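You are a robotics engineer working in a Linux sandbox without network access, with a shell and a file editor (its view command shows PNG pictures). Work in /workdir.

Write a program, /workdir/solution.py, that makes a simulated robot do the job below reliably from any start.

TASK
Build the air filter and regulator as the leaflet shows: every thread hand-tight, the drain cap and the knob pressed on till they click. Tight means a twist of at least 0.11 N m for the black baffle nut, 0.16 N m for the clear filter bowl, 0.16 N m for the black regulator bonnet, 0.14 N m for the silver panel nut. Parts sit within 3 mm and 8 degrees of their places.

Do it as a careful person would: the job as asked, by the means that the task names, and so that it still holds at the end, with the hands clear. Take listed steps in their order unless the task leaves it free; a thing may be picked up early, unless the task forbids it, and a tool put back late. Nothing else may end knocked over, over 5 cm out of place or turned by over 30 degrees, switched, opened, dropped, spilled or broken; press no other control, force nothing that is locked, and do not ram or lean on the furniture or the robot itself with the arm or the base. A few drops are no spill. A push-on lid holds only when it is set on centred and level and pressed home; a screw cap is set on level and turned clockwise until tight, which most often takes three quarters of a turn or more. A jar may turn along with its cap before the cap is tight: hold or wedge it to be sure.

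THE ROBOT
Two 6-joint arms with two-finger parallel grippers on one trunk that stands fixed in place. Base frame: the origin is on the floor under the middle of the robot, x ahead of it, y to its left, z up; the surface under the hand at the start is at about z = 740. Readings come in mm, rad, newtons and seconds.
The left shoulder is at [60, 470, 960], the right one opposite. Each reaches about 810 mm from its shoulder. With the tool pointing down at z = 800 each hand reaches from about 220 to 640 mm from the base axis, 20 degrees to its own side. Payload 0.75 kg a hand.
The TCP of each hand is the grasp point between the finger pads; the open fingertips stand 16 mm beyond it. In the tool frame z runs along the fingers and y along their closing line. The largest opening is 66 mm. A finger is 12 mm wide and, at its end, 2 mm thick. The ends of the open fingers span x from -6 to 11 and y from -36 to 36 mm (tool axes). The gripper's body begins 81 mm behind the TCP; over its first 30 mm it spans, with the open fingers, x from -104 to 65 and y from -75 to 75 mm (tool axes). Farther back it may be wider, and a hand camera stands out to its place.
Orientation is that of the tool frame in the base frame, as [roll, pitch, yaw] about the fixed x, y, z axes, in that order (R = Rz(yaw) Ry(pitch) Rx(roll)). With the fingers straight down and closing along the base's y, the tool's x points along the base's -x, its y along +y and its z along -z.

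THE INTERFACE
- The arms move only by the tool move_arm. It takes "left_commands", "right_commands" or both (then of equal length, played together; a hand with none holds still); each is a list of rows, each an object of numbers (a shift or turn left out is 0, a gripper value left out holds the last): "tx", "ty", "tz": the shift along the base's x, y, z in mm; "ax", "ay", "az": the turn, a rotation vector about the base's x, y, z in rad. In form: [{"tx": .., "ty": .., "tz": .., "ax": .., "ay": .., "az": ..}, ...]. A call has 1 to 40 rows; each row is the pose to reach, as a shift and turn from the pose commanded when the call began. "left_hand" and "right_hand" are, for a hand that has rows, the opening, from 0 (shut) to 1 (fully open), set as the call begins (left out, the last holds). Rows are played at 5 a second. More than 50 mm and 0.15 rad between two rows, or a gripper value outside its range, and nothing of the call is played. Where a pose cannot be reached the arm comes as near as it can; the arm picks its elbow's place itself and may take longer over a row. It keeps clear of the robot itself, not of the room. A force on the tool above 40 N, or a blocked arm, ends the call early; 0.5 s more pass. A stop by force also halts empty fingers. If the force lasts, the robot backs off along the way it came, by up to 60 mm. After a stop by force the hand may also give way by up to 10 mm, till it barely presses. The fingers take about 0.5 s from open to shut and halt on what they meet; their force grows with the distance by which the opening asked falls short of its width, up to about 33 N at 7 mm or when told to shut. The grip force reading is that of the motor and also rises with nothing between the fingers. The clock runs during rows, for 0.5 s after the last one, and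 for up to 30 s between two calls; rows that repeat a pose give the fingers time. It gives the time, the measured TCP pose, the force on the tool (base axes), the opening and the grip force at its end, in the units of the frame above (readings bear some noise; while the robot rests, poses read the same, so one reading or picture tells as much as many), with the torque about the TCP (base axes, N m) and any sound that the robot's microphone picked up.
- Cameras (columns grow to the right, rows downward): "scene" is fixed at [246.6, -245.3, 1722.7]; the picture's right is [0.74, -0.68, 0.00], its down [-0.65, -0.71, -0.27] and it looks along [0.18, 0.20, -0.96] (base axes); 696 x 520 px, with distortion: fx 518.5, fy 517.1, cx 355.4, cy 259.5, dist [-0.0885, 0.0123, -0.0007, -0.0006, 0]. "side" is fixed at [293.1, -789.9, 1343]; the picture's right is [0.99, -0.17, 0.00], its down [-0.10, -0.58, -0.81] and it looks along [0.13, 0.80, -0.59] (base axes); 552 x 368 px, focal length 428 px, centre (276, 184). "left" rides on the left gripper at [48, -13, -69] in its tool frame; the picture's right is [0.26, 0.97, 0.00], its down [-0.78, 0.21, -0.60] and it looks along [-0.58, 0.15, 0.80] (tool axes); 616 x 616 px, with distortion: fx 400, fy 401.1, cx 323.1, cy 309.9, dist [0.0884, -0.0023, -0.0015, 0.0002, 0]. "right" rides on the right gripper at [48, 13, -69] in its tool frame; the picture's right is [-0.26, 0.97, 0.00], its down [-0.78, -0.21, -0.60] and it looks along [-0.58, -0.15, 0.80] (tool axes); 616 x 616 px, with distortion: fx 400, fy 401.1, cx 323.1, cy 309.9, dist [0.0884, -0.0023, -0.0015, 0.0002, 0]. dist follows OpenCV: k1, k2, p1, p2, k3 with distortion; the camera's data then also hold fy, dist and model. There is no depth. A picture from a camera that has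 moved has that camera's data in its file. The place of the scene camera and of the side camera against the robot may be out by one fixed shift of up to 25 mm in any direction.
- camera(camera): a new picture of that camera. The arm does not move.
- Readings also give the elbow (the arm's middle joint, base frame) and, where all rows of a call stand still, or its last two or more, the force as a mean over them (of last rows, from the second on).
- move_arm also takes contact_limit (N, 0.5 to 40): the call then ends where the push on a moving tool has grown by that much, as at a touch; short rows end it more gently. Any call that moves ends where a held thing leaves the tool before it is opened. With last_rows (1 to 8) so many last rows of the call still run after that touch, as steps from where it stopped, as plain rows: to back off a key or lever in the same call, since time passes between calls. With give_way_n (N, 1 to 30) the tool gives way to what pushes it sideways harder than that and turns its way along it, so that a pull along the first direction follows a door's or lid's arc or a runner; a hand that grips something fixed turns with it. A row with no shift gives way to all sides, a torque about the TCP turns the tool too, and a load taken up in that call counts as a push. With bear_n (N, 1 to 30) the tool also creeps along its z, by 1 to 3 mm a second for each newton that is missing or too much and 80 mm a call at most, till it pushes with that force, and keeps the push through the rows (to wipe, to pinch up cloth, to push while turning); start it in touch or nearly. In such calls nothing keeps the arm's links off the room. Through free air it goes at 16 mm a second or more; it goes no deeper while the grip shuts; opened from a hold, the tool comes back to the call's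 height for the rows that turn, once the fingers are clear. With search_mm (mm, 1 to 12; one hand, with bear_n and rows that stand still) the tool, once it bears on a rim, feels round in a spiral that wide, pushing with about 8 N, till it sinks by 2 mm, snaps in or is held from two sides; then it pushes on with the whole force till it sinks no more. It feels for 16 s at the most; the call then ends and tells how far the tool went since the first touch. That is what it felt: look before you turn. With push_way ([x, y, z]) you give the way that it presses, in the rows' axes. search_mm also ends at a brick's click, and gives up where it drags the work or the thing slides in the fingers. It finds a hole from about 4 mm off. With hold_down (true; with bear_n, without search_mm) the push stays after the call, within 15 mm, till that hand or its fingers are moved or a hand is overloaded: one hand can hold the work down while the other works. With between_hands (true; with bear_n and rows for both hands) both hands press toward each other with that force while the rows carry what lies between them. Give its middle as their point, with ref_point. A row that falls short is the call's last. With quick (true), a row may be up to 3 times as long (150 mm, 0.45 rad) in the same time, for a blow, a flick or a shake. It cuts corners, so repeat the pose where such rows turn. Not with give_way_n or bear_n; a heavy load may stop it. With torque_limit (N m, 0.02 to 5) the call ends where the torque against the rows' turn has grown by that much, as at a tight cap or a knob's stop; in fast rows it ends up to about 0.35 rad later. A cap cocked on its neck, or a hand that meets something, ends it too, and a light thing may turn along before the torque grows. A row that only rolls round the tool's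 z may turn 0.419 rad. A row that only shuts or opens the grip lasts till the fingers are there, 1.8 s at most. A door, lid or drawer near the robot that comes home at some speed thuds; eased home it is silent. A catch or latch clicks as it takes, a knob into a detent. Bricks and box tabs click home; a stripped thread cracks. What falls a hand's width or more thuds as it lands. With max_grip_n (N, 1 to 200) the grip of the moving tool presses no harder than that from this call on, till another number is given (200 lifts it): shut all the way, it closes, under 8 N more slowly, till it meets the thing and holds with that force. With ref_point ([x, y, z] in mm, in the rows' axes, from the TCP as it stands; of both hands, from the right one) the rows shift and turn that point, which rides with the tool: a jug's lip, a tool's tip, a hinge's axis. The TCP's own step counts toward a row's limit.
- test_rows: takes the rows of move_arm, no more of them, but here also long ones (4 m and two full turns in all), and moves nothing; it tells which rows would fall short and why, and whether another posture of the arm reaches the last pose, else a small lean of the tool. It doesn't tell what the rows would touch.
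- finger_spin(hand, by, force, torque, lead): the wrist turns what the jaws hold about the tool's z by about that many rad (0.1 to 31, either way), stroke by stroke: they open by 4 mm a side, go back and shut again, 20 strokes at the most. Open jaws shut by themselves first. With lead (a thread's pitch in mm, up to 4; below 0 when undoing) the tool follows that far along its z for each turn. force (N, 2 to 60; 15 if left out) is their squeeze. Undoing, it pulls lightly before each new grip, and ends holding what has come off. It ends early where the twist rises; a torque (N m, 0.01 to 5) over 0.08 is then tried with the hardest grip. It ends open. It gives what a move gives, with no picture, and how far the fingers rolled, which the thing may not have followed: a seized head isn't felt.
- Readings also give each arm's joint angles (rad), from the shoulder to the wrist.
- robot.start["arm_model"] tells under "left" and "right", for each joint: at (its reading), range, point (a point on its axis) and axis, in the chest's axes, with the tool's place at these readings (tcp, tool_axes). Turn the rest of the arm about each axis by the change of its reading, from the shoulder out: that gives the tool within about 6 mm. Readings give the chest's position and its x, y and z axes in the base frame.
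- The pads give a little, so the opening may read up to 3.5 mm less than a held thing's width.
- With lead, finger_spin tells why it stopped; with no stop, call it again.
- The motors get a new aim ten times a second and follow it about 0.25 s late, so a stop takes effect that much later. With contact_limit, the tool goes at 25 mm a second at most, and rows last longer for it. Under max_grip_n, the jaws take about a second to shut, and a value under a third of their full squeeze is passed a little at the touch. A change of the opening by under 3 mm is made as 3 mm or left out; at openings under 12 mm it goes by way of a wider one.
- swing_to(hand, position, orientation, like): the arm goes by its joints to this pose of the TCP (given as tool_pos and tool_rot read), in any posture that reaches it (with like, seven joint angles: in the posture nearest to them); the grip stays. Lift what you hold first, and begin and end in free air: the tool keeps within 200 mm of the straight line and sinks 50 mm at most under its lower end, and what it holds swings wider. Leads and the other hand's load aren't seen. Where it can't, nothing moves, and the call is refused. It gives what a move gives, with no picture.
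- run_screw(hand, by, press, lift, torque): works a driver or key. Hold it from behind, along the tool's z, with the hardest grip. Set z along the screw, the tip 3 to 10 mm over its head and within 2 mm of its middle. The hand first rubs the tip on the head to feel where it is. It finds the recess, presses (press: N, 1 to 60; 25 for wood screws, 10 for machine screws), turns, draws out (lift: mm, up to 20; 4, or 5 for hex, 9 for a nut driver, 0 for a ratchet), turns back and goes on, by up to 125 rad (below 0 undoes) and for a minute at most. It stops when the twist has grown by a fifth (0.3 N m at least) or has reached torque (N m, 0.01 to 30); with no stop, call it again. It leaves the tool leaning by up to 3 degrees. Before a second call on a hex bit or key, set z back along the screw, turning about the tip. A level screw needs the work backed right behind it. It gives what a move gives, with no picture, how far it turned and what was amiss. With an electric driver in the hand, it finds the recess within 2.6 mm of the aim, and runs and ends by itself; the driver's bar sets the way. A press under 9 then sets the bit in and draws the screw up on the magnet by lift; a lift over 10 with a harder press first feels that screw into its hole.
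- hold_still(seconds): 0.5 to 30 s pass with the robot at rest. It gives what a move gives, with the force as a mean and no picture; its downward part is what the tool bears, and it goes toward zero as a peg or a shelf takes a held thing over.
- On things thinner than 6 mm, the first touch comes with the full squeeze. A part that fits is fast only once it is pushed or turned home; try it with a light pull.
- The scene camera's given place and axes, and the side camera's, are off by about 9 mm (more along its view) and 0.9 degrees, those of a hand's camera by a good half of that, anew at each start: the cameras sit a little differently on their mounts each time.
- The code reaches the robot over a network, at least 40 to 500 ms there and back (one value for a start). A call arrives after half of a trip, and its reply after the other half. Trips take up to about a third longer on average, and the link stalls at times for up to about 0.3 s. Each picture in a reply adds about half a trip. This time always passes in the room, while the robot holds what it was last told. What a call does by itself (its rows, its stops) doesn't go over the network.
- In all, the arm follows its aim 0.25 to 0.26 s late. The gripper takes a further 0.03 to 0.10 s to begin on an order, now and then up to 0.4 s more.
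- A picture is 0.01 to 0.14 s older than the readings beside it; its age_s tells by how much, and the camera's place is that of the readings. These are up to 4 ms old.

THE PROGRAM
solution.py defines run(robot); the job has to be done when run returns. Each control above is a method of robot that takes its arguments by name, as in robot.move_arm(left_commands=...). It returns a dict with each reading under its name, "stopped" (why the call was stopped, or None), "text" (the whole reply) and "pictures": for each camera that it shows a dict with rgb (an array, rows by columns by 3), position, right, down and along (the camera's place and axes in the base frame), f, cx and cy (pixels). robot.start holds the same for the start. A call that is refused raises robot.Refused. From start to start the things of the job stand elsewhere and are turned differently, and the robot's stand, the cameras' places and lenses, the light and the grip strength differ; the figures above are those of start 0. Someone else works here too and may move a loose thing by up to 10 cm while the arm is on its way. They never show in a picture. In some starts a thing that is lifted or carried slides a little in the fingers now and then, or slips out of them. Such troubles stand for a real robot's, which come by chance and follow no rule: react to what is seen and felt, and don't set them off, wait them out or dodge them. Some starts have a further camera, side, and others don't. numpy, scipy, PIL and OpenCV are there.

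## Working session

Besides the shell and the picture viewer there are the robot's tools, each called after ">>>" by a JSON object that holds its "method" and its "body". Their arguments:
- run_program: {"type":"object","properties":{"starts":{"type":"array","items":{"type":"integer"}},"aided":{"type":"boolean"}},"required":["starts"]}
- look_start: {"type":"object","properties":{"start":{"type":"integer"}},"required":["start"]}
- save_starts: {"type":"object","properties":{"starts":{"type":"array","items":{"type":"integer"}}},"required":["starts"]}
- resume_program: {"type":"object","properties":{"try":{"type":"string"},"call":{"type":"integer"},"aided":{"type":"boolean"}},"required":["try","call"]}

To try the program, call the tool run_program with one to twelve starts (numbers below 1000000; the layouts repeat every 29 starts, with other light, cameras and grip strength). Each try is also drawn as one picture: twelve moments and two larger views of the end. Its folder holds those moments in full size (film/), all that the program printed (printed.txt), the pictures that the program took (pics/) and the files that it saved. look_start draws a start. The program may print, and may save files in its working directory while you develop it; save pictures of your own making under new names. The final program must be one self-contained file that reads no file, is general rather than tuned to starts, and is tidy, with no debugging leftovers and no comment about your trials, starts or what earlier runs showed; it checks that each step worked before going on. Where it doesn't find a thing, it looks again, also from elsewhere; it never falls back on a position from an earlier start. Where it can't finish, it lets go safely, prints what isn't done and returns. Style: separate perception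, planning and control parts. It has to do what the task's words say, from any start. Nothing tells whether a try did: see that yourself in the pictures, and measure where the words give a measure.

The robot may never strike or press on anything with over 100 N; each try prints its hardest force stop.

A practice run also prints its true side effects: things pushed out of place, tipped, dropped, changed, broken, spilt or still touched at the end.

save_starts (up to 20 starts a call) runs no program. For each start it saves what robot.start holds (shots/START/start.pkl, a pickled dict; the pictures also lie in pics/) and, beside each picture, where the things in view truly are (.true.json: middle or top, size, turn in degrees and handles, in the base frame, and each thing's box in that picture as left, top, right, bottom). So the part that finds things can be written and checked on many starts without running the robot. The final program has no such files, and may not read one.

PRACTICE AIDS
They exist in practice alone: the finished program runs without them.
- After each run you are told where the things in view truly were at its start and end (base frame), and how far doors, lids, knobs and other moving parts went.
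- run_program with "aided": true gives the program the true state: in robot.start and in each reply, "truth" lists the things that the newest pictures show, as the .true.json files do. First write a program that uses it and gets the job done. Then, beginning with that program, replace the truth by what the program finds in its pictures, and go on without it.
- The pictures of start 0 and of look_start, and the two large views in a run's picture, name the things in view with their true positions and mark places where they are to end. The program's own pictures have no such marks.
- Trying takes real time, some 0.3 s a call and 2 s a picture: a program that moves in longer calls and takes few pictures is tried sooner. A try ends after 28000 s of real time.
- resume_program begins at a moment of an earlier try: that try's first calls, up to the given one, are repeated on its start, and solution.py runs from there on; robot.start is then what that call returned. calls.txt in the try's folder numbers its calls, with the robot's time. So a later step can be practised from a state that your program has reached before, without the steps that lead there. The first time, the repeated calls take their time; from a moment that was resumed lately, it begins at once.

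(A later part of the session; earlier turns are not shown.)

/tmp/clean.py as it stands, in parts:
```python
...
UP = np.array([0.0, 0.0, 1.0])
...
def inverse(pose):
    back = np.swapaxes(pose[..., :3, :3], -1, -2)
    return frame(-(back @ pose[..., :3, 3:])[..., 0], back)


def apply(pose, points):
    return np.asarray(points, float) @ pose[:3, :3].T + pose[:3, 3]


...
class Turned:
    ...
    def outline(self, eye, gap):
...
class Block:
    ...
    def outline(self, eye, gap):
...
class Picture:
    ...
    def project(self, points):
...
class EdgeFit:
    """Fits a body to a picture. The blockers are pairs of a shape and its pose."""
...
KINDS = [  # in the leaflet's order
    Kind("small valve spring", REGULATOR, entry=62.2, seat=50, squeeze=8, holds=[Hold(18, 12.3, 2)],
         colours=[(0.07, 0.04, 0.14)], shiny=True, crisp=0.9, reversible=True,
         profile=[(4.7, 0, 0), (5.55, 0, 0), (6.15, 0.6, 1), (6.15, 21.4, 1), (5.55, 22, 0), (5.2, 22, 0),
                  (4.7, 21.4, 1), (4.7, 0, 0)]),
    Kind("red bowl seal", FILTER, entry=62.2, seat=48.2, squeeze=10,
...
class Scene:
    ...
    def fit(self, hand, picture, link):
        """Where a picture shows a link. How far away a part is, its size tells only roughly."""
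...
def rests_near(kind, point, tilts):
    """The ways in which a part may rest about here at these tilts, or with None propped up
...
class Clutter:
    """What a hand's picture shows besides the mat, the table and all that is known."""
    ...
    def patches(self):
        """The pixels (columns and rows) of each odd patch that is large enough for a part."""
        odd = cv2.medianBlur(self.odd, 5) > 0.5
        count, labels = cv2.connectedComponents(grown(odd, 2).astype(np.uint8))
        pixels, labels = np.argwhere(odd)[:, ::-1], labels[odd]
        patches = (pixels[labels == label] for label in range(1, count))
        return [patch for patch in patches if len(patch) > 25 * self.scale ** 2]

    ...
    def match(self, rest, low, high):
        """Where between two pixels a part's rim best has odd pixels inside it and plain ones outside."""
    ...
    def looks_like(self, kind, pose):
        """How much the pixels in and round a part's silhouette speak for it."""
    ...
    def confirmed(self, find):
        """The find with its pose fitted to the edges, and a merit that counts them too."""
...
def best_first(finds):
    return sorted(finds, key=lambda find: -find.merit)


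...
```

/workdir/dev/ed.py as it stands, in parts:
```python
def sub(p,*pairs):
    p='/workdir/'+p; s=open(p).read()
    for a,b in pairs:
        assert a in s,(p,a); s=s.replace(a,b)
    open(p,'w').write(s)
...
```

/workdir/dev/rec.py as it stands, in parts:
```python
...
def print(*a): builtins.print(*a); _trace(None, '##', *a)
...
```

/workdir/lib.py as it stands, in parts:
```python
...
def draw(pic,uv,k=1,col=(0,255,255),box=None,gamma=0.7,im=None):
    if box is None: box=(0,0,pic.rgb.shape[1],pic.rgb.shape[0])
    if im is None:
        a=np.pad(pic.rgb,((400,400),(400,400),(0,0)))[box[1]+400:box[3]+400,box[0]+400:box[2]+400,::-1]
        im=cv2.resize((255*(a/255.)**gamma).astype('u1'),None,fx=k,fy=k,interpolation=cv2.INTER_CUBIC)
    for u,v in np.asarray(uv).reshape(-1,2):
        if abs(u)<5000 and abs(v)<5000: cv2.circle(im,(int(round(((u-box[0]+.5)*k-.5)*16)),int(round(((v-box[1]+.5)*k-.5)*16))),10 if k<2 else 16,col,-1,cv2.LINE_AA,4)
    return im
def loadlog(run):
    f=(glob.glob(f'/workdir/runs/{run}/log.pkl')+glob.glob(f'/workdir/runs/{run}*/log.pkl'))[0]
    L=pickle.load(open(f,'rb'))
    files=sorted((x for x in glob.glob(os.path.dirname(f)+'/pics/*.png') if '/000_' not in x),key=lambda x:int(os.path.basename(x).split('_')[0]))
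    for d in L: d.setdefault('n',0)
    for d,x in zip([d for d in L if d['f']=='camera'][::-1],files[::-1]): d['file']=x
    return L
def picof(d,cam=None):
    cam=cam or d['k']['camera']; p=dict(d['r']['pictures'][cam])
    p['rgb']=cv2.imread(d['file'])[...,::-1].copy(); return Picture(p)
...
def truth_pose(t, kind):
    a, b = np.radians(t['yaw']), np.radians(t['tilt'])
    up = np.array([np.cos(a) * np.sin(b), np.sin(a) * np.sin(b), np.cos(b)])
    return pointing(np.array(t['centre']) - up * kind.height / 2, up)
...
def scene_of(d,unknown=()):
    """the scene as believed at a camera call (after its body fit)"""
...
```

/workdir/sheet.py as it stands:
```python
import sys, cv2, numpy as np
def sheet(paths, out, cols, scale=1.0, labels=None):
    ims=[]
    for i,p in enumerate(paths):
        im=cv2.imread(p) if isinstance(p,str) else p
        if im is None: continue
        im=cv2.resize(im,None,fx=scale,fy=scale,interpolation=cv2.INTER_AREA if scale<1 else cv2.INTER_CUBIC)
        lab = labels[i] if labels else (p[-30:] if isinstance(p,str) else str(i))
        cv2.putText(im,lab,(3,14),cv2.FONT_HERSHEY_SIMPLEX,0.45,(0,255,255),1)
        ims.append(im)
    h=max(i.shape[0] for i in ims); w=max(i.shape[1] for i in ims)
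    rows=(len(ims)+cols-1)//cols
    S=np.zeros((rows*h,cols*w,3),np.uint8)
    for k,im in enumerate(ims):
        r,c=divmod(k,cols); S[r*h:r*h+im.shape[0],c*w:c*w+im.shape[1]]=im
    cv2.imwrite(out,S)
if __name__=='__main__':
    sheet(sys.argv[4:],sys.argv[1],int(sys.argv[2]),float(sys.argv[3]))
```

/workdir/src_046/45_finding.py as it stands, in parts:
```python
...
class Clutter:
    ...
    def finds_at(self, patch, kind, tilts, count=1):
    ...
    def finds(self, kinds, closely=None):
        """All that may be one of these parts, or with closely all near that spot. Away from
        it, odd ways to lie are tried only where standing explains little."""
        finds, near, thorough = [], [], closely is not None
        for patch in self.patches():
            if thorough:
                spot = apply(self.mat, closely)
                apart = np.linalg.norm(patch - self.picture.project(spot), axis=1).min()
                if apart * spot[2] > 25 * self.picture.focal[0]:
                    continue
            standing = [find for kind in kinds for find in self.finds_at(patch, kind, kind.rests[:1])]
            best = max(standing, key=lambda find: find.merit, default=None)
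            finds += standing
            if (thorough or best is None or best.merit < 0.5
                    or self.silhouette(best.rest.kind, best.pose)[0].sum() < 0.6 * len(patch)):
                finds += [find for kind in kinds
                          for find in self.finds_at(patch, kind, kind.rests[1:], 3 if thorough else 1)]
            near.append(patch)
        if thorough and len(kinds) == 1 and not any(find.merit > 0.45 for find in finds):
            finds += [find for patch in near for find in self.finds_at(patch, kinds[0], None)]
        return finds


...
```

View /workdir/v/a.png

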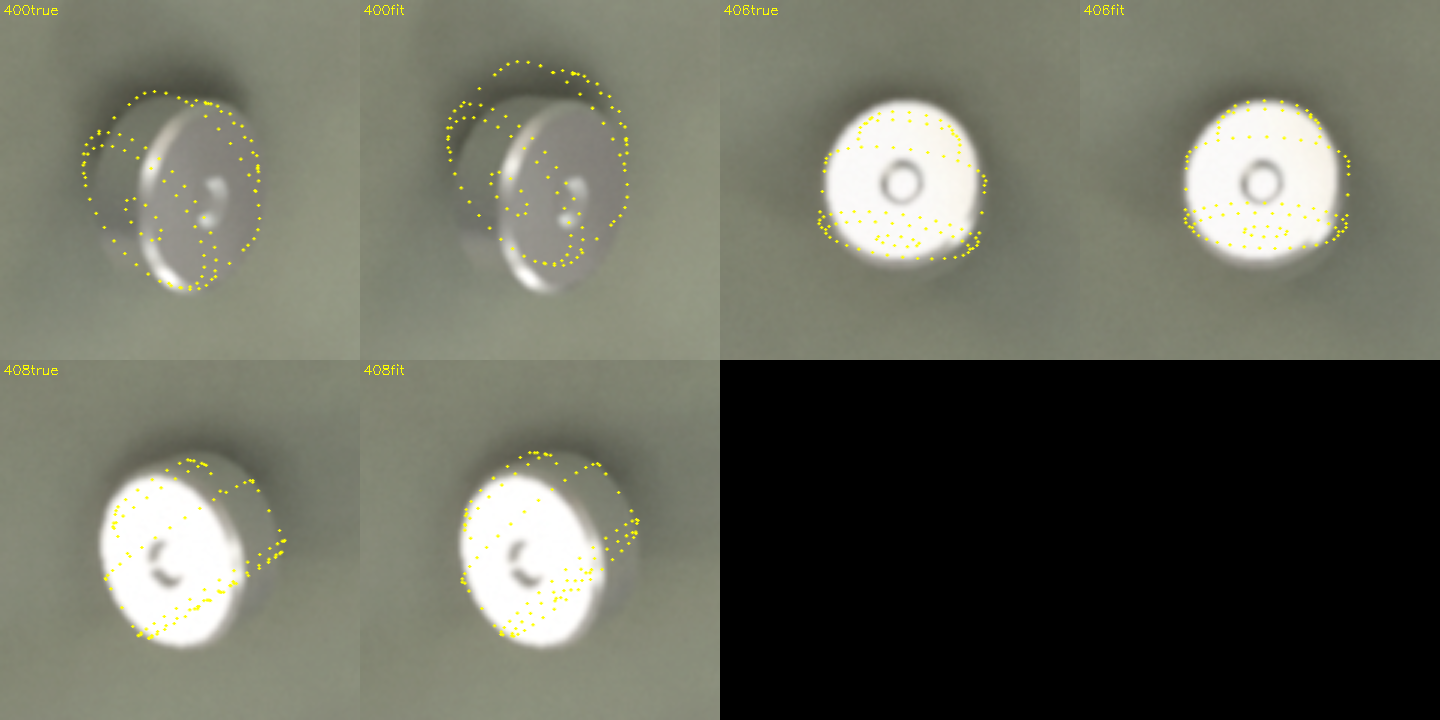

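```bash
cd /workdir && cat > /tmp/d3.py <<'EOF'
exec(open('lib.py').read())
L=loadlog('046_start310'); D={d['n']:d for d in L}
kind=KINDS[9]
ims=[];lab=[]
for n in (400,406,408):
    d=D[n]; h=d['k']['camera']; pic=picof(d); sc=scene_of(d,unknown=(9,)); c=Clutter(sc,h,pic)
    t=[t for t in d['r'].get('truth',[]) if 'button' in t['name']]
    T=inverse(sc.mat.pose)@truth_pose(t[0],kind); spot=apply(T,UP*kind.height/2)
    px=pic.project(apply(c.mat,spot)).astype(int)
    box=(px[0]-60,px[1]-60,px[0]+60,px[1]+60)
    patch=min(c.patches(),key=lambda p:np.linalg.norm(p-px,axis=1).min())
    low,high=patch.min(0),patch.max(0)
    t0=time.time(); G=[]
    for rests in rests_near(kind,spot,kind.rests[1:2]):
        for f in best_first(c.match(r,low,high) for r in rests):
            g=c.confirmed(f); G.append(g)
            print(n,'head %.0f match %.2f looks %.2f -> %.2f looks %.2f'%(np.degrees(np.arctan2(f.rest.rotation[1,2],f.rest.rotation[0,2])),f.merit,c.looks_like(kind,f.pose),g.merit,c.looks_like(kind,g.pose)), (g.middle-spot))
    print(time.time()-t0)
    g=best_first(G)[0]; P=c.mat@g.pose; fit=EdgeFit(pic,[kind.shape],c.blockers)
    ims.append(draw(pic,pic.project(apply(P,fit.outline(P)[:,0])),3,box=box)); lab.append(str(n))
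sheet(ims,'/workdir/v/a.png',4,1,lab)
EOF
python3 - < /tmp/d3.py
```

```text
400 head 150 match 0.50 looks 0.61 -> 0.00 looks 0.47 [-3.71 -0.76  0.32]
400 head 30 match 0.42 looks 0.55 -> 0.00 looks 0.09 [-1.49 -0.47  0.17]
400 head 180 match 0.41 looks 0.55 -> 0.03 looks 0.33 [ 5.37 -3.55 -0.01]
400 head 0 match 0.40 looks 0.56 -> 0.00 looks 0.37 [-1.77  0.06  0.21]
400 head -60 match 0.38 looks 0.53 -> 0.00 looks 0.53 [0.38 1.37 0.39]
400 head -120 match 0.38 looks 0.52 -> 0.18 looks 0.36 [1.64 2.14 0.18]
400 head 60 match 0.38 looks 0.51 -> 0.00 looks 0.24 [ 4.15  0.98 -0.04]
400 head 120 match 0.37 looks 0.54 -> 0.00 looks 0.27 [ 0.99 -4.38 -0.11]
400 head -150 match 0.36 looks 0.53 -> 0.19 looks 0.39 [1.71 2.12 0.15]
400 head 90 match 0.36 looks 0.54 -> 0.00 looks 0.10 [ 0.56 -1.69  0.04]
400 head -30 match 0.35 looks 0.53 -> 0.00 looks 0.36 [-7.5   0.73 -0.03]
400 head -90 match 0.33 looks 0.47 -> 0.00 looks 0.29 [0.52 2.4  0.42]
1.1677377223968506
406 head -60 match 0.73 looks 0.44 -> 0.02 looks 0.33 [-2.26 -0.61  0.14]
406 head 120 match 0.72 looks 0.42 -> 0.02 looks 0.42 [ 1.42 -1.54  0.39]
406 head 90 match 0.69 looks 0.41 -> 0.00 looks 0.41 [ 0.18 -1.59  0.25]
406 head -30 match 0.69 looks 0.41 -> 0.00 looks 0.41 [-1.28 -0.06  0.3 ]
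406 head 150 match 0.68 looks 0.43 -> 0.04 looks 0.44 [ 1.92 -0.97 -0.11]
406 head 0 match 0.68 looks 0.41 -> 0.00 looks 0.40 [-1.78  0.37  0.47]
406 head 30 match 0.65 looks 0.39 -> 0.00 looks 0.39 [-1.82 -0.74  0.45]
406 head 60 match 0.65 looks 0.39 -> 0.00 looks 0.39 [-0.92 -1.2   0.39]
406 head -90 match 0.60 looks 0.39 -> 0.03 looks 0.37 [-0.01  2.43  0.4 ]
406 head 180 match 0.60 looks 0.35 -> 0.01 looks 0.36 [ 2.69 -0.76  0.41]
406 head -120 match 0.58 looks 0.39 -> 0.09 looks 0.38 [1.03 2.35 0.46]
406 head -150 match 0.58 looks 0.39 -> 0.10 looks 0.41 [2.28 1.29 0.32]
1.1572086811065674
408 head -90 match 0.59 looks 0.38 -> 0.02 looks 0.31 [0.62 2.33 0.71]
408 head -120 match 0.55 looks 0.41 -> 0.19 looks 0.38 [1.38 1.75 0.47]
408 head -60 match 0.55 looks 0.35 -> 0.00 looks 0.30 [ 0.45 -4.19  0.27]
408 head 90 match 0.53 looks 0.38 -> 0.04 looks 0.37 [-0.08 -1.53  0.33]
408 head 60 match 0.52 looks 0.36 -> 0.03 looks 0.36 [-0.53 -1.41  0.23]
408 head 180 match 0.50 looks 0.39 -> 0.05 looks 0.37 [2.28 0.61 0.48]
408 head -150 match 0.50 looks 0.37 -> 0.20 looks 0.38 [1.65 1.69 0.25]
408 head 150 match 0.48 looks 0.37 -> 0.03 looks 0.39 [ 1.86 -0.28  0.43]
408 head 120 match 0.45 looks 0.36 -> 0.04 looks 0.36 [ 1.65 -1.01  0.14]
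408 head -30 match 0.44 looks 0.34 -> 0.00 looks 0.25 [-1.68  1.31  0.22]
408 head 30 match 0.43 looks 0.29 -> 0.00 looks 0.31 [-0.98 -1.    0.46]
408 head 0 match 0.40 looks 0.31 -> 0.00 looks 0.26 [-2.14  0.73  0.18]
1.1420347690582275
```

View /workdir/v/a.png

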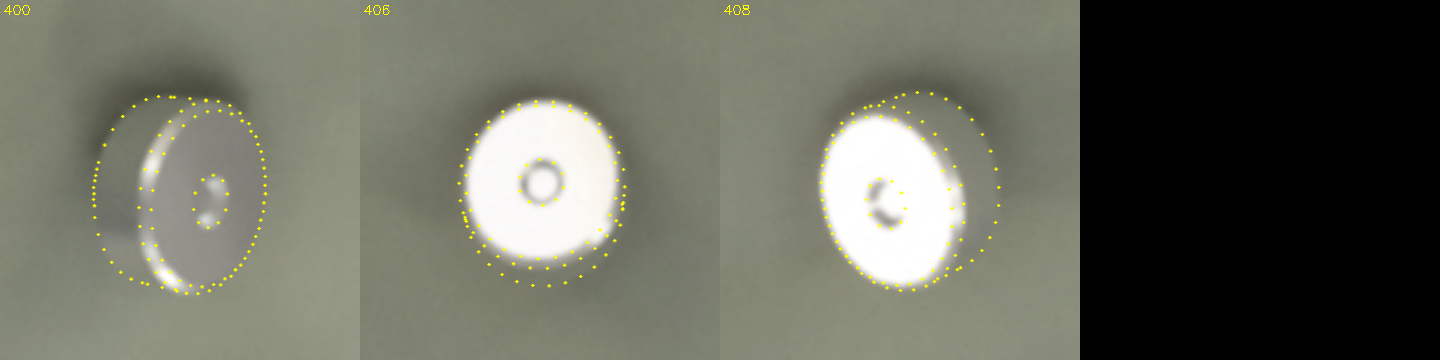

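```bash
cd /workdir && python3 - <<'EOF'
exec(open('dev/ed.py').read())
sub('src/45_finding.py',
("""        finds, near, thorough = [], [], closely is not None
""","""        finds, near, thorough = [], [], closely is not None
        headings = max(12 // len(kinds), 3) if thorough else 1
"""),
("""                finds += [find for kind in kinds
                          for find in self.finds_at(patch, kind, kind.rests[1:], 3 if thorough else 1)]
""","""                finds += [find for kind in kinds for find in self.finds_at(patch, kind, kind.rests[1:], headings)]
"""))
EOF
cat src/70_handling.py src/80_job.py
```

```text
# =====================================================================================
# Control: taking parts, carrying them and setting them on
# =====================================================================================

class Handler(Crew):
    SLIDE = np.array([1.5, 0.3, 2.0, 0.012, 0.05, 0.012])  # of a part in the fingers, in the tool's axes

    def pick(self, part, grasp):
        arm, kind = self.arms[grasp.hand], part.kind
        top = max(column[-1] for column in kind.shape.columns(part.pose))
        over = top - apply(part.pose, UP * grasp.hold.height)[2]
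        self.make_way(arm)
        part.missed.append(part.pose @ grasp.tool)
        arm.fly(shifted(part.pose @ grasp.tool, UP * (over + 35)), grasp.opening)
        for height in (over + 12, 4):
            if not self.look([arm], part):
                raise Setback("it is not where it was")
            arm.slide(shifted(part.pose @ grasp.tool, UP * height), stride=8)
        self.look([arm], part)
        arm.reach(part.pose @ grasp.tool)
        arm.set_fingers(0, kind.squeeze)
        self.trace("pick", grasp, arm.model.opening)
        if not arm.grips(grasp.hold):
            raise Setback("the fingers did not get hold of it")
        arm.held, arm.grasp = part, grasp
        self.scene.pinched(arm.hand, part, grasp.pinch, grasp.hold.width)
        arm.slide(shifted(arm.pose, UP * 25), stride=8)
        self.find_held(arm, [arm])
        part.missed.pop()

    def find_held(self, arm, lookers):
        """Sees how a part sits in the fingers, where it may have slid."""
        if not arm.loaded:
            raise Setback("it has slipped out of the fingers")
        pictures = self.pictures(lookers)
        for scale in (1, 3):
            arm.model.pinch.loosen(scale * self.SLIDE)
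            if self.scene.sight_in(pictures, arm.held, 0.55):
                self.trace("held", scale, difference(arm.model.pinch.correction, np.eye(4)))
                return pictures
        raise Setback("it does not show between the fingers")

    def bring(self, arm, goal, **how):
        arm.slide(aligned(arm.pose, arm.held.pose, goal), **how)

    def carry(self, arm, grasp, goal):
        tool = goal @ grasp.tool
        arm.fly(aligned(tool, tool @ arm.held.seen_from(arm.model.tool), goal))

    def release(self, arm):
        part, arm.held = arm.held, None
        self.scene.let_go(part, (0.7, 0.7, 1.5, 0.02, 0.02, 0))
        arm.set_fingers(arm.grasp.opening)
        arm.slide(shifted(arm.pose, UP * 30), stride=8)

    def set_down(self, arm, grasp, goal):
        self.make_way(arm)
        self.carry(arm, grasp, shifted(goal, 25 * UP))
        arm.model.pinch.loosen(self.SLIDE)
        self.look([arm], arm.held)
        self.bring(arm, shifted(goal, 5 * UP), stride=8)
        self.bring(arm, shifted(goal, -0.5 * UP), stride=2, learn=0)
        self.release(arm)

    def watch(self, arm, kind):
        """Sets the other hand's camera to look at a seat, about along the closing line of the hand over it."""
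        helper, point = self.other(arm), self.scene.seat_of(kind, kind.entry)[:3, 3]
        aside = wrap(2 * (np.arctan2(*arm.pose[1::-1, 1]) - heading_to(helper.hand, point))) / 2
        way_down = shifted(arm.pose, np.outer(np.linspace(kind.seat - kind.entry - 20, 0, 3, False), UP))
        view = plan_view(self.scene, helper.hand, point, 215, 0.35, np.clip(aside, -0.35, 0.35), way_down)
        helper.fly(view, FULL_OPENING)

    def set_on(self, arm, grasp):
        """Lowers the held part onto its seat and leaves it. Where it catches, it is tried again a little aside."""
        part, kind, scene = arm.held, arm.held.kind, self.scene
        self.carry(arm, grasp, scene.seat_of(kind, kind.entry + 20))
        self.watch(arm, kind)
        level, catches = kind.entry, []
        for _ in range(9):
            aside = next_try(catches)
            self.line_up(arm, level, aside)
            if self.lower(arm, level, aside) or level < kind.entry - 15 and len(catches) > 2:
                return self.release(arm)
            reached = kind.seat + scene.on_seat(part)[0][2]
            if reached < level - 4:
                level, catches = reached, []
            catches.append(difference(part.pose, way_in(scene, kind, level))[:2])
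            arm.slide(shifted(arm.pose, 9 * UP), stride=4, learn=0)
        raise Setback("it does not go on")

    def line_up(self, arm, level, aside):
        """Brings the held part, under both cameras, to just above a level of its way in."""
        part, guide = arm.held, self.scene.guide_of(arm.held.kind)
        for above, tolerance in ((9, 3), (3.5, 1.2)):
            pictures = self.find_held(arm, [arm, self.other(arm)])
            if guide and level == part.kind.entry:
                self.scene.sight_in(pictures, guide)
            goal = shifted(way_in(self.scene, part.kind, level + above), aside)
            arm.reach(aligned(arm.pose, part.pose, goal), tolerance, 2 * tolerance)
        self.trace("at", aside[:2], self.off(part), guide and self.off(guide))

    def lower(self, arm, level, aside):
        """Lowers the held part step by step from a level, and says whether it went all the way."""
        part, kind, scene = arm.held, arm.held.kind, self.scene
        last = kind.seat + kind.proud + kind.drop + (-1 if kind.twist else 1.2)
        heights = np.r_[np.arange(level - 5, last + 5, -10), last + 3, last]
        for height in heights:
            self.bring(arm, shifted(way_in(scene, kind, height), aside), stride=3, learn=0)
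            if height in heights[[0, -2]]:
                arm.model.pinch.loosen(self.SLIDE / 2)
                self.look([arm, self.other(arm)], part)
            self.trace("down", height, self.off(part), arm.reply[arm.hand + "_ft_force"])
            if kind.seat + scene.on_seat(part)[0][2] > height + (3.2 if height == heights[0] else 4):
                return False
        return True


# =====================================================================================
# Control: making parts fast
# =====================================================================================

class Turning:
    """Turns a part down its thread stroke by stroke, until the motors show its twist."""

    def __init__(self, crew, part):
        self.crew, self.scene, self.part, self.kind = crew, crew.scene, part, part.kind
        self.stroke = plan_stroke(self.scene, part)
        self.arm, self.hold = crew.arms[self.stroke[0].hand], self.stroke[0].hold

    @property
    def gap(self):
        return self.scene.on_seat(self.part)[0][2]

    def tools(self, grasps, higher=0.0):
        pose = self.scene.seat_of(self.kind, self.kind.seat + self.gap + higher)
        return np.array([pose @ grasp.tool for grasp in grasps])

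    def stages(self, length):
        """Turns the hand on by stages while it stays on the axis, giving the index reached and the torque."""
        for reached in range(length, len(self.stroke), length):
            path = self.tools(self.stroke[reached + 1 - length:reached + 1], -0.7)
            self.arm.follow(self.arm.model.angles_for(path), rest=0, learn=0)
            yield reached, self.arm.reply[self.arm.hand + "_wrist_torque"][2]
            if np.linalg.norm(difference(self.arm.pose, path[-1])[:2]) > 3.5:
                break

    def go_back(self, reached):
        self.arm.set_fingers(self.stroke[0].opening)
        self.arm.follow(self.arm.model.angles_for(self.tools(self.stroke[reached - 1::-1])))

    def turn_once(self, grip, idle, wary):
        """One stroke. Says whether it met the twist, beyond the idle torques of a stroke with open fingers.
        A wary stroke is for a part that may be tight already: it ends before the fingers slip off."""
        self.arm.reach(self.tools(self.stroke, -0.5)[0], 2, 1.5)
        self.arm.set_fingers(0, grip)
        if not self.arm.grips(self.hold):
            raise Setback("the fingers did not get hold of it")
        twists = []
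        for reached, torque in self.stages(1 if wary else 3 if self.gap < 2.5 or len(self.stroke) < 19 else 6):
            twists.append(torque - np.interp(reached, *idle))
            tight = (twists[-1] > (2 if wary else 1.25) * self.kind.twist + 0.04
                     or sum(twists[-3:]) > 3 * (1.1 * self.kind.twist + 0.015))
            if tight:
                break
        self.crew.trace("turn", grip, self.gap, np.round(100 * np.array(twists)).tolist(), self.arm.model.opening)
        self.go_back(reached)
        self.part.loosen((0.1, 0.1, 0.7, 0.002, 0.002, 0))
        self.scene.jolt(0.6)
        return tight

    def tighten(self):
        """Says whether the twist was felt. Else the part is down and turns no farther in a hard grip."""
        arm, clear = self.arm, self.kind.height - self.hold.height + 12
        self.crew.trace("stroke", self.stroke[0], len(self.stroke))
        self.crew.make_way(arm)
        arm.fly(self.tools(self.stroke, clear)[0], self.stroke[0].opening)
        self.crew.look([arm], self.part)
        arm.reach(self.tools(self.stroke)[0])
        idle = np.array(list(self.stages(3))).T
        self.go_back(int(idle[0, -1]))
        firm = seated = 0
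        for count in range(60):
            grip = (7.5 + max(seated - 3, 0)) * self.kind.twist / (self.hold.width / 1000)
            running = self.gap > 1.4 and count < 22 and not firm
            wary = firm or not (count or running)
            firm = firm + 1 if self.turn_once(min(grip, 16) if running else grip, idle, wary) else 0
            if (firm or count % 2 or self.gap < 2) and not self.crew.look([arm], self.part) and self.gap > 2:
                raise Setback("it is no longer on its thread")
            seated += self.gap < 0.5
            if firm >= 2 or seated > 8:
                break
        arm.slide(self.tools(self.stroke, clear)[0], stride=8)
        self.crew.trace("tight", firm, self.crew.off(self.part), self.crew.tz(self.kind))
        if self.gap > 1.5:
            raise Setback("it does not run down its thread")
        return firm >= 2


def press(crew, part):
    """Presses a part down with the fingertips: a ring until it is seated, a cap harder and harder until it clicks."""
    kind, scene, grasp = part.kind, crew.scene, plan_push(crew.scene, part)
    arm = crew.arms[grasp.hand]

    def tool(above):
        return shifted(scene.seat_of(kind, kind.seat + above), scene.on_seat(part)[0] * [1, 1, 0]) @ grasp.tool

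    crew.make_way(arm)
    arm.fly(tool(kind.proud + 25), grasp.opening)
    crew.look([arm], part)
    arm.slide(tool(kind.proud + 8), stride=8)
    crew.look([arm], part)
    arm.reach(tool(kind.proud + 3))
    arm.clicked = False
    arm.slide(tool(0), stride=2, learn=0)
    touch = arm.aim
    for count in range(20 if kind.clicks else 6):
        crew.trace("push", difference(arm.pose, tool(0))[:3], arm.reply[arm.hand + "_ft_force"])
        down = count > 1 and difference(arm.pose, tool(0))[2] < 1.5
        if (arm.clicked if kind.clicks else down) or arm.reply[arm.hand + "_ft_force"][2] > 33:
            break
        arm.push(3, grasp.pinch, apply(tool(0), grasp.pinch))
    arm.play([touch], pace=10)
    arm.slide(tool(kind.proud + 25), stride=8)
    scene.jolt(0.3)
    part.lies(scene.body, frame(kind.axis + UP * kind.seat), (0.5, 0.5, 2, 0.04, 0.04, 0))
    seen = crew.look([arm], part)
    crew.trace("pressed", grasp, seen, crew.off(part), crew.tz(kind))
    if not arm.clicked and not (seen and scene.on_seat(part)[0][2] < (0.4 if kind.clicks else 2)):
        raise Setback("it did not go home")


# =====================================================================================
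# The job
# =====================================================================================

class Job(Handler):
    TRIES = 8

    def __init__(self, robot):
        super().__init__(robot)
        self.upset, self.setbacks = False, 0
        self.troubles = (Setback, robot.Refused, ValueError, cv2.error)  # the last two from a fit that breaks down

    def work(self):
        for step in (self.build, self.empty_hands):
            try:
                step()
            except self.troubles as trouble:
                print(f"Stopped: {trouble}")
        undone = [part.kind.name for part in self.scene.parts if not part.home]
        print("Not done: " + ", ".join(undone) if undone else "All parts are home.")

    def build(self):
        parts = self.scene.parts
        self.persist("getting ready", self.wake)
        self.persist("looking round", self.search, parts)
        for part in parts:
            self.persist(part.kind.name, self.clear, part, needed=False)
        for count, part in enumerate(parts, 1):
            self.check(count - 1)
            self.persist(part.kind.name, self.mount, parts[:count])

    def persist(self, name, step, *arguments, needed=True):
        """Does a step, and after each setback empties its hands and tries again."""
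        for _ in range(self.TRIES):
            try:
                if self.upset:
                    self.empty_hands()
                return step(*arguments)
            except self.troubles as trouble:
                print(f"Setback, {name}: {trouble}")
                self.upset, self.setbacks = True, self.setbacks + 1
                self.scene.jolt(1.5)
        if needed:
            raise Setback(f"gave up on: {name}")

    def clear(self, part):
        """Moves a part to an open place while it can still be reached."""
        if part.known and plan_clearing(self.scene, part):
            self.locate(part)
            carry = plan_clearing(self.scene, part)
            if carry:
                self.move(part, carry)

    def mount(self, parts):
        """Sees to it that these parts are home, in their order."""
        for part in parts:
            if not part.home:
                self.fetch(part)
                self.check("on%d" % parts.index(part))
            if part.home:
                continue
            if part.kind.push:
                press(self, part)
            elif not Turning(self, part).tighten():
                print(f"The {part.kind.name} is down and turns no farther, but its twist could not be felt.")
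            part.home = True

    def fetch(self, part):
        """Brings a part from wherever it is onto its seat."""
        for _ in range(6):
            self.locate(part)
            if not part.on:
                carry = plan_carry(self.scene, part)
                if self.move_one_of(hindrances(self.scene, part, carry)):
                    continue
                if carry is None:
                    raise Setback("there is no way to take it")
                self.move(part, carry)
            if part.on:
                return
        raise Setback("it does not get to its seat")

    def locate(self, part):
        """Finds where a part is now. One that was set on, and shows nowhere else, is taken to be there still."""
        least = 1.5 * self.LIKELY if part.on else self.POSSIBLE
        looks = [partial(self.search, [part], least), partial(self.examine, part)]
        if self.scene.over_seat(part):
            looks.reverse()
        if not any(look() for look in looks) and not self.examine(part, whole_body=True):
            if not part.on:
                raise Setback("it is nowhere to be seen")
            self.scene.suppose_seated(part)
        self.scene.judge(part)

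    def move(self, part, carry):
        scene, arm = self.scene, self.arms[carry.take.hand]
        self.trace("carry", part.kind.name, carry.to_seat, carry.cost, carry.leave, self.off(part))
        if carry.to_seat and not scene.over_seat(part):
            self.review(part.kind.axis)
        if carry.source.pose[:3, 2] @ part.pose[:3, 2] < 0:
            part.reverse()
        self.pick(part, carry.take)
        if not carry.to_seat:
            return self.set_down(arm, carry.leave, carry.goal.pose)
        self.set_on(arm, carry.leave)
        part.on = True
        if not scene.shows_seated(self.pictures(self.arms.values()), part):
            self.locate(part)
        scene.judge(part)
        self.trace("on", part.on, self.off(part), self.tz(part.kind))

    def move_one_of(self, parts):
        """Takes the first of these parts that can be taken to an open place, and says whether there was one."""
        for part in parts:
            self.locate(part)
            carry = plan_carry(self.scene, part, to_seat=False)
            if carry:
                self.move(part, carry)
                return True
        return False

    def review(self, axis):
        """Checks that the loose parts on top of a stack still sit as they should."""
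        stack = [part for part in self.scene.parts if part.on and part.kind.axis is axis]
        for part in reversed(stack):
            if part.shaken and not part.kind.proud:
                self.locate(part)
            if part.on:
                break
        if not all(part.on for part in stack):
            raise Setback("an earlier part has shifted")

    def empty_hands(self):
        """Puts a held part down on the mat, and brings both hands clear."""
        arms = list(self.arms.values())[::-1 if self.setbacks % 2 else 1]
        for arm in arms:
            if arm.held is None:
                arm.set_fingers(min(arm.model.opening + 10, FULL_OPENING))
                continue
            arm.set_fingers(0, arm.held.kind.squeeze)
            if arm.loaded:
                self.set_down(arm, *plan_putting_down(self.scene, arm.held, arm.grasp))
            else:
                self.release(arm)
        for arm in arms:
            self.make_way(arm)
        self.upset = False


def run(robot):
    Job(robot).work()
```

```bash
cd /workdir && grep -n -B8 -A3 -i "force" runs/046_start310/trace.txt | cut -c1-200 | head -60; cat mk.sh; cat strip.py | head -40
```

```text
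49-155 CHECK steel spring button
50-159 found steel spring button 0.48 e4
51-159 WHERE steel spring button 0 [-206.5 -280.9  -14.3   -0.    -0. ] TRUE [-211.0, -282.0, -15.0] y-40 t0
52-159 LAY 90
53-159 carry steel spring button False 4.1 right h11/w22/r14 t-45 s180 c0 [-206.5 -280.9  -14.3   -0.    -0. ]
54-168  miss right [ 0.1 -0.8  4.3  0.1 -0.8  0.5]
55-169  miss right [ 0.7 -0.9  4.2  0.3 -1.1  0.7]
56-170  miss right [ 0.7 -1.   4.2  0.3 -1.1  0.7]
57:171 ## !! 171 move_arm stopped in row 4 (right hand): the force on the tool passed its limit at 40 N (the readings are from after the stop) [reset]
58:171 ## Setback, lay steel spring button: stopped in row 4 (right hand): the force on the tool passed its limit at 40 N (the readings are from after the stop); the commanded pose is now the measured
59-181 found steel spring button 0.55 e4
60-181 WHERE steel spring button 0 [-206.1 -280.1  -14.3   -0.    -0. ] TRUE [-210.0, -281.0, -15.0] y-40 t0
61-181 LAY 90
#!/bin/sh
# usage: sh mk.sh dev/eN.py
cat src/*.py dev/rec.py "$@" > solution.py
import glob, re, ast, sys
src = ''.join(open(f).read() for f in sorted(glob.glob('/workdir/src/*.py')))
out = ''.join(l for l in src.splitlines(True) if not re.match(r'\s*(self\.|crew\.|self\.crew\.)(trace|check)\(.*\)\s*$', l))
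assert 'trace(' not in out.replace('np.trace(', '') and '.tz(' not in out and '.off(' not in out
ast.parse(out)
open(sys.argv[1] if len(sys.argv) > 1 else '/workdir/solution.py', 'w').write(out)
print(len(out.splitlines()), 'lines; longest', max(map(len, out.splitlines())))
```

```bash
cd /workdir && cat src/00_head.py src/10_robot.py src/40_scene.py
```

```text
"""Assemble the air filter and regulator shown on the leaflet.

Perception fits the known shapes of the things to the hand cameras' pictures, and from that keeps
one belief about where the things are and how far the arms' readings are off.
Planning chooses grasps, views and paths that the arms can reach with room to spare.
Control moves the soft joints, takes and sets on the parts, turns the threads and presses the caps.
The job takes the parts in the leaflet's order, checks each step, and tries again after a setback.
"""
from dataclasses import dataclass, replace
from functools import cached_property, lru_cache, partial, reduce
from itertools import accumulate, cycle, islice, product, takewhile

import cv2
import numpy as np
from scipy.spatial import ConvexHull, KDTree
from scipy.spatial.transform import Rotation


class Setback(Exception):
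    """A step did not go as planned."""


# =====================================================================================
# Geometry (mm, rad; poses are 4 x 4 matrices)
# =====================================================================================

UP = np.array([0.0, 0.0, 1.0])
GOLDEN_ANGLE = np.pi * (3 - np.sqrt(5))


def unit(v):
    v = np.asarray(v, float)
    return v / np.maximum(np.linalg.norm(v, axis=-1, keepdims=True), 1e-12)


def turn(rotvec):
    return cv2.Rodrigues(np.asarray(rotvec, float))[0]


def turn_of(rotation):
    return Rotation.from_matrix(rotation).as_rotvec()


def about_axis(axis, angles):
    """The rotation about a coordinate axis, for one angle or many."""
    a, b = (axis + 1) % 3, (axis + 2) % 3
    rotation = np.zeros(np.shape(angles) + (3, 3))
    rotation[..., axis, axis] = 1
    rotation[..., a, a] = rotation[..., b, b] = np.cos(angles)
    rotation[..., b, a] = np.sin(angles)
    rotation[..., a, b] = -rotation[..., b, a]
    return rotation


about_x, about_y, about_z = (partial(about_axis, axis) for axis in range(3))


def turn_between(a, b):
    """The smallest rotation that takes the direction a to the direction b."""
    axis = np.cross(a, b)
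    if np.linalg.norm(axis) < 1e-9:
        return np.eye(3) if np.dot(a, b) > 0 else turn(np.pi * unit(np.cross(a, [0.6, 0.8, 0.1])))
    return turn(unit(axis) * angle_between(a, b))


def angle_between(a, b):
    return float(np.arctan2(np.linalg.norm(np.cross(a, b)), np.dot(a, b)))


def wrap(angle):
    return (angle + np.pi) % (2 * np.pi) - np.pi


def frame(position=(0, 0, 0), rotation=np.eye(3)):
    pose = np.zeros(np.broadcast_shapes(np.shape(position)[:-1], np.shape(rotation)[:-2]) + (4, 4))
    pose[..., :3, :3], pose[..., :3, 3], pose[..., 3, 3] = rotation, position, 1
    return pose


def inverse(pose):
    back = np.swapaxes(pose[..., :3, :3], -1, -2)
    return frame(-(back @ pose[..., :3, 3:])[..., 0], back)


def apply(pose, points):
    return np.asarray(points, float) @ pose[:3, :3].T + pose[:3, 3]


def nudged(pose, step):
    """The pose shifted by step[:3] and turned about its origin by step[3:], in outer axes."""
    return frame(pose[:3, 3] + step[:3], turn(step[3:]) @ pose[:3, :3])


def shifted(pose, shift):
    return frame(pose[..., :3, 3] + shift, pose[..., :3, :3])


def difference(pose, origin):
    """The step for which nudged(origin, step) is pose."""
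    return np.r_[pose[:3, 3] - origin[:3, 3], turn_of(pose[:3, :3] @ origin[:3, :3].T)]


def swung(pose, pivot, rotation):
    """The pose turned about a point."""
    return frame(pivot + rotation @ (pose[:3, 3] - pivot), rotation @ pose[:3, :3])


# =====================================================================================
# The robot's arms
# =====================================================================================

HANDS = ("left", "right")
OTHER = {"left": "right", "right": "left"}
UPPER_ARM, FOREARM, WRIST_TO_TCP, ELBOW_BEND = 305.85, 300.0, 199.75, 0.196
SHOULDER = {"left": np.array([60.0, 470.0, 960.0]), "right": np.array([60.0, -470.0, 960.0])}
SENSE = {"left": -1.0, "right": 1.0}
JOINT_RANGE = np.array([[-2.9, -1.6, 0.5, -2.9, 0.2, -3.0], [2.9, 1.205, 2.85, 2.9, 2.1, 3.0]])
STIFFNESS = np.array([43, 265, 300, 78, 105, 16])  # N m per rad
LEAST_BEND = 0.3
FULL_OPENING = 66.0


def joint_steps(hand, joints):
    """The frame of each joint in that of the joint before it, and last the tool's."""
    waist, shoulder, elbow, forearm, wrist, roll = np.moveaxis(joints, -1, 0)
    sense = SENSE[hand]
    return [frame(SHOULDER[hand], about_z(sense * waist)),
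            frame(rotation=about_y(shoulder + ELBOW_BEND)),
            frame((0, 0, UPPER_ARM), about_y(elbow - ELBOW_BEND)),
            frame((0, 0, FOREARM), about_z(sense * forearm)),
            frame(rotation=about_y(wrist)),
            frame(rotation=about_z(sense * roll)),
            frame((0, 0, WRIST_TO_TCP))]


def tool_at(hand, joints):
    return reduce(np.matmul, joint_steps(hand, joints))


def joints_for(hand, tools):
    """The joint angles for one tool pose or many. Where it is too far, the arm stretches toward it."""
    x, y, z = np.moveaxis(tools[..., :3, 3] - tools[..., :3, 2] * WRIST_TO_TCP - SHOULDER[hand], -1, 0)
    bend = np.arccos(np.clip((x * x + y * y + z * z - UPPER_ARM ** 2 - FOREARM ** 2)
                             / (2 * UPPER_ARM * FOREARM), -1, np.cos(LEAST_BEND)))
    heading = np.arctan2(y, x)
    lean = (np.arctan2(np.hypot(x, y), z)
            - np.arctan2(FOREARM * np.sin(bend), UPPER_ARM + FOREARM * np.cos(bend)))
    rest = about_y(-lean - bend) @ about_z(-heading) @ tools[..., :3, :3]
    sense = SENSE[hand]
    return np.stack([sense * heading, lean - ELBOW_BEND, bend + ELBOW_BEND,
                     sense * np.arctan2(rest[..., 1, 2], rest[..., 0, 2]),
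                     np.arccos(np.clip(rest[..., 2, 2], -1, 1)),
                     sense * np.arctan2(rest[..., 2, 1], -rest[..., 2, 0])], -1)


def joint_room(joints):
    """How far the joints are from the nearest end of their ranges."""
    return np.minimum(joints - JOINT_RANGE[0], JOINT_RANGE[1] - joints).min(-1)


def tool_jacobian(hand, joints):
    tool = tool_at(hand, joints)
    return np.array([difference(near, tool) for near in tool_at(hand, joints + 1e-5 * np.eye(6))]).T / 1e-5


def tool_axes(heading, tilt):
    """The tool pointing down, then tilted toward the heading, with its closing line level."""
    return about_z(heading) @ about_y(np.pi - tilt)


def read_pose(reply, hand):
    rotation = Rotation.from_euler("xyz", reply[hand + "_tool_rot"]).as_matrix()
    return frame(reply[hand + "_tool_pos"], rotation)


# =====================================================================================
# Perception: the scene, kept up to date from the hand cameras' pictures
# =====================================================================================

class Part(Link):
    def __init__(self, belief, kind):
        super().__init__(belief, shapes=[kind.shape])
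        self.kind, self.known = kind, False
        self.on = False      # it sits on its seat
        self.home = False    # and nothing more has to be done to it
        self.shaken = False  # since it was last seen there
        self.missed = []     # tool poses with which it could not be taken

    def lies(self, parent, pose, spread):
        """It is found with this pose on the mat or the body, give or take a spread in their axes."""
        self.put(parent, pose, 0)
        axes = np.kron(np.eye(2), pose[:3, :3].T)
        self.belief.covariance[self.slot, self.slot] = axes @ np.diag(np.square(spread)) @ axes.T
        self.known = True

    def reverse(self):
        """Takes its other end for its top."""
        signs, covariance = np.tile([-1, 1, -1], 2), self.belief.covariance
        self.offset, self.correction = self.offset @ self.correction @ self.kind.reversal, np.eye(4)
        covariance[self.slot] *= signs[:, None]
        covariance[:, self.slot] *= signs

    @property
    def middle(self):
        return apply(self.pose, UP * self.kind.height / 2)

    @property
    def play(self):
        """How far it may stand above its seat by now, and by about how much it may lean there."""
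        proud = 0 if self.home else self.kind.proud
        return proud, 0.03 + 0.1 * min(proud, 6) / self.kind.radius


class Scene:
    SLIDE = np.array([1, 1, 0, 0, 0, 0.01])  # of the body on the mat

    def __init__(self, start):
        self.belief = Belief()
        self.hands = {hand: HandModel(self.belief, hand, start) for hand in HANDS}
        self.mat = Link(self.belief, shapes=[MAT])
        self.body = Link(self.belief, self.mat, None, (0.4, 0.4, 0.2, 0.001, 0.001, 0.002), BODY_SHAPES)
        self.parts = [Part(self.belief, kind) for kind in KINDS]

    def follow(self, reply):
        for model in self.hands.values():
            model.follow(reply)

    def jolt(self, shift):
        """The body stands loose on the mat, and may have been pushed about this far."""
        self.body.loosen(shift * self.SLIDE)
        for part in self.parts:
            part.shaken = True

    def seat_of(self, kind, height=None):
        return self.body.pose @ frame(kind.axis + UP * (kind.seat if height is None else height))

    def on_seat(self, part):
        """How far a part is from its seat, and how far its axis leans."""
        pose, kind = part.seen_from(self.body), part.kind
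        lean = np.arccos(np.clip(abs(pose[2, 2]) if kind.reversible else pose[2, 2], -1, 1))
        return kind.off_seat(pose), lean

    def judge(self, part):
        """Notes whether a part, as it was last seen, sits on its seat as it should."""
        (proud, tipping), (offset, lean) = part.play, self.on_seat(part)
        centred = np.hypot(*offset[:2]) < (8 if part.kind.twist else 2.6)
        part.on = bool(centred and offset[2] < proud + 2.5 and lean < 3.7 * tipping)
        part.home, part.shaken = part.on and (part.home or not part.kind.proud), False

    def over_seat(self, part):
        return part.on or part.known and np.hypot(*self.on_seat(part)[0][:2]) < 25

    def suppose_seated(self, part):
        proud, tipping = part.play
        part.lies(self.body, frame(part.kind.axis + UP * (part.kind.seat + 0.8 * proud)),
                  (1.0, 1.0, 1.0 + 0.3 * proud, tipping, tipping, 0))

    def guide_of(self, kind):
        """The part whose top another first meets, if there is one."""
        return next((part for part in self.parts[:KINDS.index(kind)] if part.kind.axis is kind.axis
                     and abs(part.kind.seat + part.kind.height - kind.entry) < 2), None)

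    def blockers(self, hand, link):
        """What may stand between a hand's camera and a link."""
        camera = self.hands[hand].camera
        back, blockers = inverse(camera.pose), []
        for part in self.parts:
            if part.known and part is not link:
                if isinstance(link, Part):
                    here, there = apply(back, [link.middle, part.middle])
                    span = (link.kind.reach + 15) / np.linalg.norm(here) + part.kind.reach / np.linalg.norm(there)
                    if angle_between(here, there) > 1.1 * span:
                        continue
                blockers.append((part.kind.shape, back @ part.pose))
        if link is not self.mat:
            blockers.append((MAT_CORE, back @ self.mat.pose))
        if link is not self.body:
            blockers += [(shape, back @ self.body.pose) for shape in BODY_SHAPES]
        for name, model in self.hands.items():
            shapes = model.tool.shapes + (GRIPPER_SHAPES[name] if name != hand else [])
            blockers += [(shape, back @ model.tool.pose) for shape in shapes]
        return blockers

    def fit(self, hand, picture, link):
        """Where a picture shows a link. How far away a part is, its size tells only roughly."""
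        camera = self.hands[hand].camera
        expected, doubt = link.seen_from(camera), self.belief.doubt(camera, link)
        fit = EdgeFit(picture, link.shapes, self.blockers(hand, link))
        if not isinstance(link, Part):
            return fit.best(expected, doubt)
        ray = np.r_[apply(expected, UP * link.kind.height / 2), 0, 0, 0]
        blur = np.outer(ray, ray) * 0.02 ** 2 + np.diag(np.repeat([0.15, 0.08 / link.kind.reach], 3) ** 2)
        fit.sample_gap = np.clip(35 * link.kind.reach / np.linalg.norm(ray), 2.5, 5)
        sighting = fit.best(expected, doubt + blur)
        return sighting and replace(sighting.blurred(blur), support=sighting.support / link.kind.crisp)

    def colour_fits(self, hand, picture, part):
        """The share of a part's visible surface that has its colour in a picture."""
        model = self.hands[hand]
        colours = EdgeFit(picture, part.shapes, self.blockers(hand, part)).colours(part.seen_from(model.camera))
        return np.sum(likeness(part.kind, colours - model.mat_colour) > 0.2) / max(len(colours), 1)

    def sight(self, hand, picture, link, support=0.5):
        """Takes in where a picture shows a link, if it does so clearly."""
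        sighting = self.fit(hand, picture, link)
        if sighting is None or sighting.support < support or sighting.surprise > 30:
            return None
        self.belief.absorb(self.hands[hand].camera, link, sighting)
        return sighting

    def sight_body(self, hand, picture):
        """Takes in where the body is. Where it shows much better a little way off, it has been pushed."""
        near = self.fit(hand, picture, self.body)
        if near is None:
            return
        if near.merit < 0.7 and near.samples > 80:
            unshaken = self.belief.covariance.copy()
            self.body.loosen(5 * self.SLIDE)
            far = self.fit(hand, picture, self.body)
            if far is not None and far.merit > max(0.7, near.merit + 0.1):
                near = far
                self.jolt(0)
            else:
                self.belief.covariance = unshaken
        if near.support > 0.6 and near.surprise < 30:
            self.belief.absorb(self.hands[hand].camera, self.body, near)

    def sight_in(self, pictures, link, support=0.5):
        """Does so for pictures by hand, and says how many showed the link."""
        return sum(self.sight(hand, picture, link, support) is not None for hand, picture in pictures.items())

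    def confirms(self, pictures, part):
        """Takes in a part and says whether all pictures that should show it do so, in its colour."""
        shown = []
        for hand, picture in pictures.items():
            sighting = self.fit(hand, picture, part)
            if sighting is not None:
                clear = sighting.support > 0.55 and sighting.surprise < 30
                if clear:
                    self.belief.absorb(self.hands[hand].camera, part, sighting)
                shown.append(clear and self.colour_fits(hand, picture, part) > 0.25)
        return bool(shown) and all(shown) and part.kind.can_have(part.seen_from(self.body))

    def shows_seated(self, pictures, part):
        self.suppose_seated(part)
        return self.confirms(pictures, part)

    def sight_fingers(self, hand, picture):
        """Finds how a camera sits on its hand."""
        model = self.hands[hand]
        sighting = EdgeFit(picture, model.tool.shapes, hides_itself=False).best(
            model.tool.seen_from(model.camera), self.belief.doubt(model.camera, model.tool))
        if sighting is None or sighting.support < 0.88:
            return False
        self.belief.absorb(model.camera, model.tool, sighting)
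        return True

    def pinched(self, hand, part, point, width):
        """The fingers have shut on a part: they centre it, and it may have swung or given between them."""
        model = self.hands[hand]
        pose = part.seen_from(model.tool)
        axis = unit(pose[:3, 2] * [1, 0, 1])
        height = (point - pose[:3, 3]) @ pose[:3, 2]
        middle = apply(pose, UP * height) * [1, 0, 1]
        model.pinch.put(model.tool, frame(middle), (1.0, 0.5, 1.0, 0.02, 0.05, 0.02))
        part.put(model.pinch, frame(point * [0, 1, 0] - axis * height, about_y(np.arctan2(axis[0], axis[2]))), 0)
        if part.kind.soft:
            part.shapes = [Turned(part.kind.profile, np.diag([1, min(model.opening / width, 1), 1, 1]))]

    def let_go(self, part, spread):
        part.hang_on(self.mat)
        part.loosen(spread)
        part.shapes = [part.kind.shape]

    def sight_body_from_afar(self, picture):
        """Finds the body in a fixed camera's picture, as well as that camera's place is known."""
        back = inverse(picture.given_pose)
        axes = np.kron(np.eye(2), back[:3, :3])
        doubt = axes @ np.diag(np.square([60, 70, 12, 0.015, 0.015, 0.04])) @ axes.T
        fits = [EdgeFit(picture, [MAT] + BODY_SHAPES).best(back @ frame((500, y, BODY_LEVEL)), doubt)
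                for y in (0, -100, 100)]
        best = max(filter(None, fits), key=lambda fit: fit.support, default=None)
        if best is None or best.support < 0.45:
            return False
        pose = picture.given_pose @ best.pose
        level = frame((*pose[:2, 3], BODY_LEVEL), about_z(np.arctan2(pose[1, 0], pose[0, 0])))
        self.mat.put(None, level, (20, 20, 0.3, 0.001, 0.001, 0.02))
        return True
```

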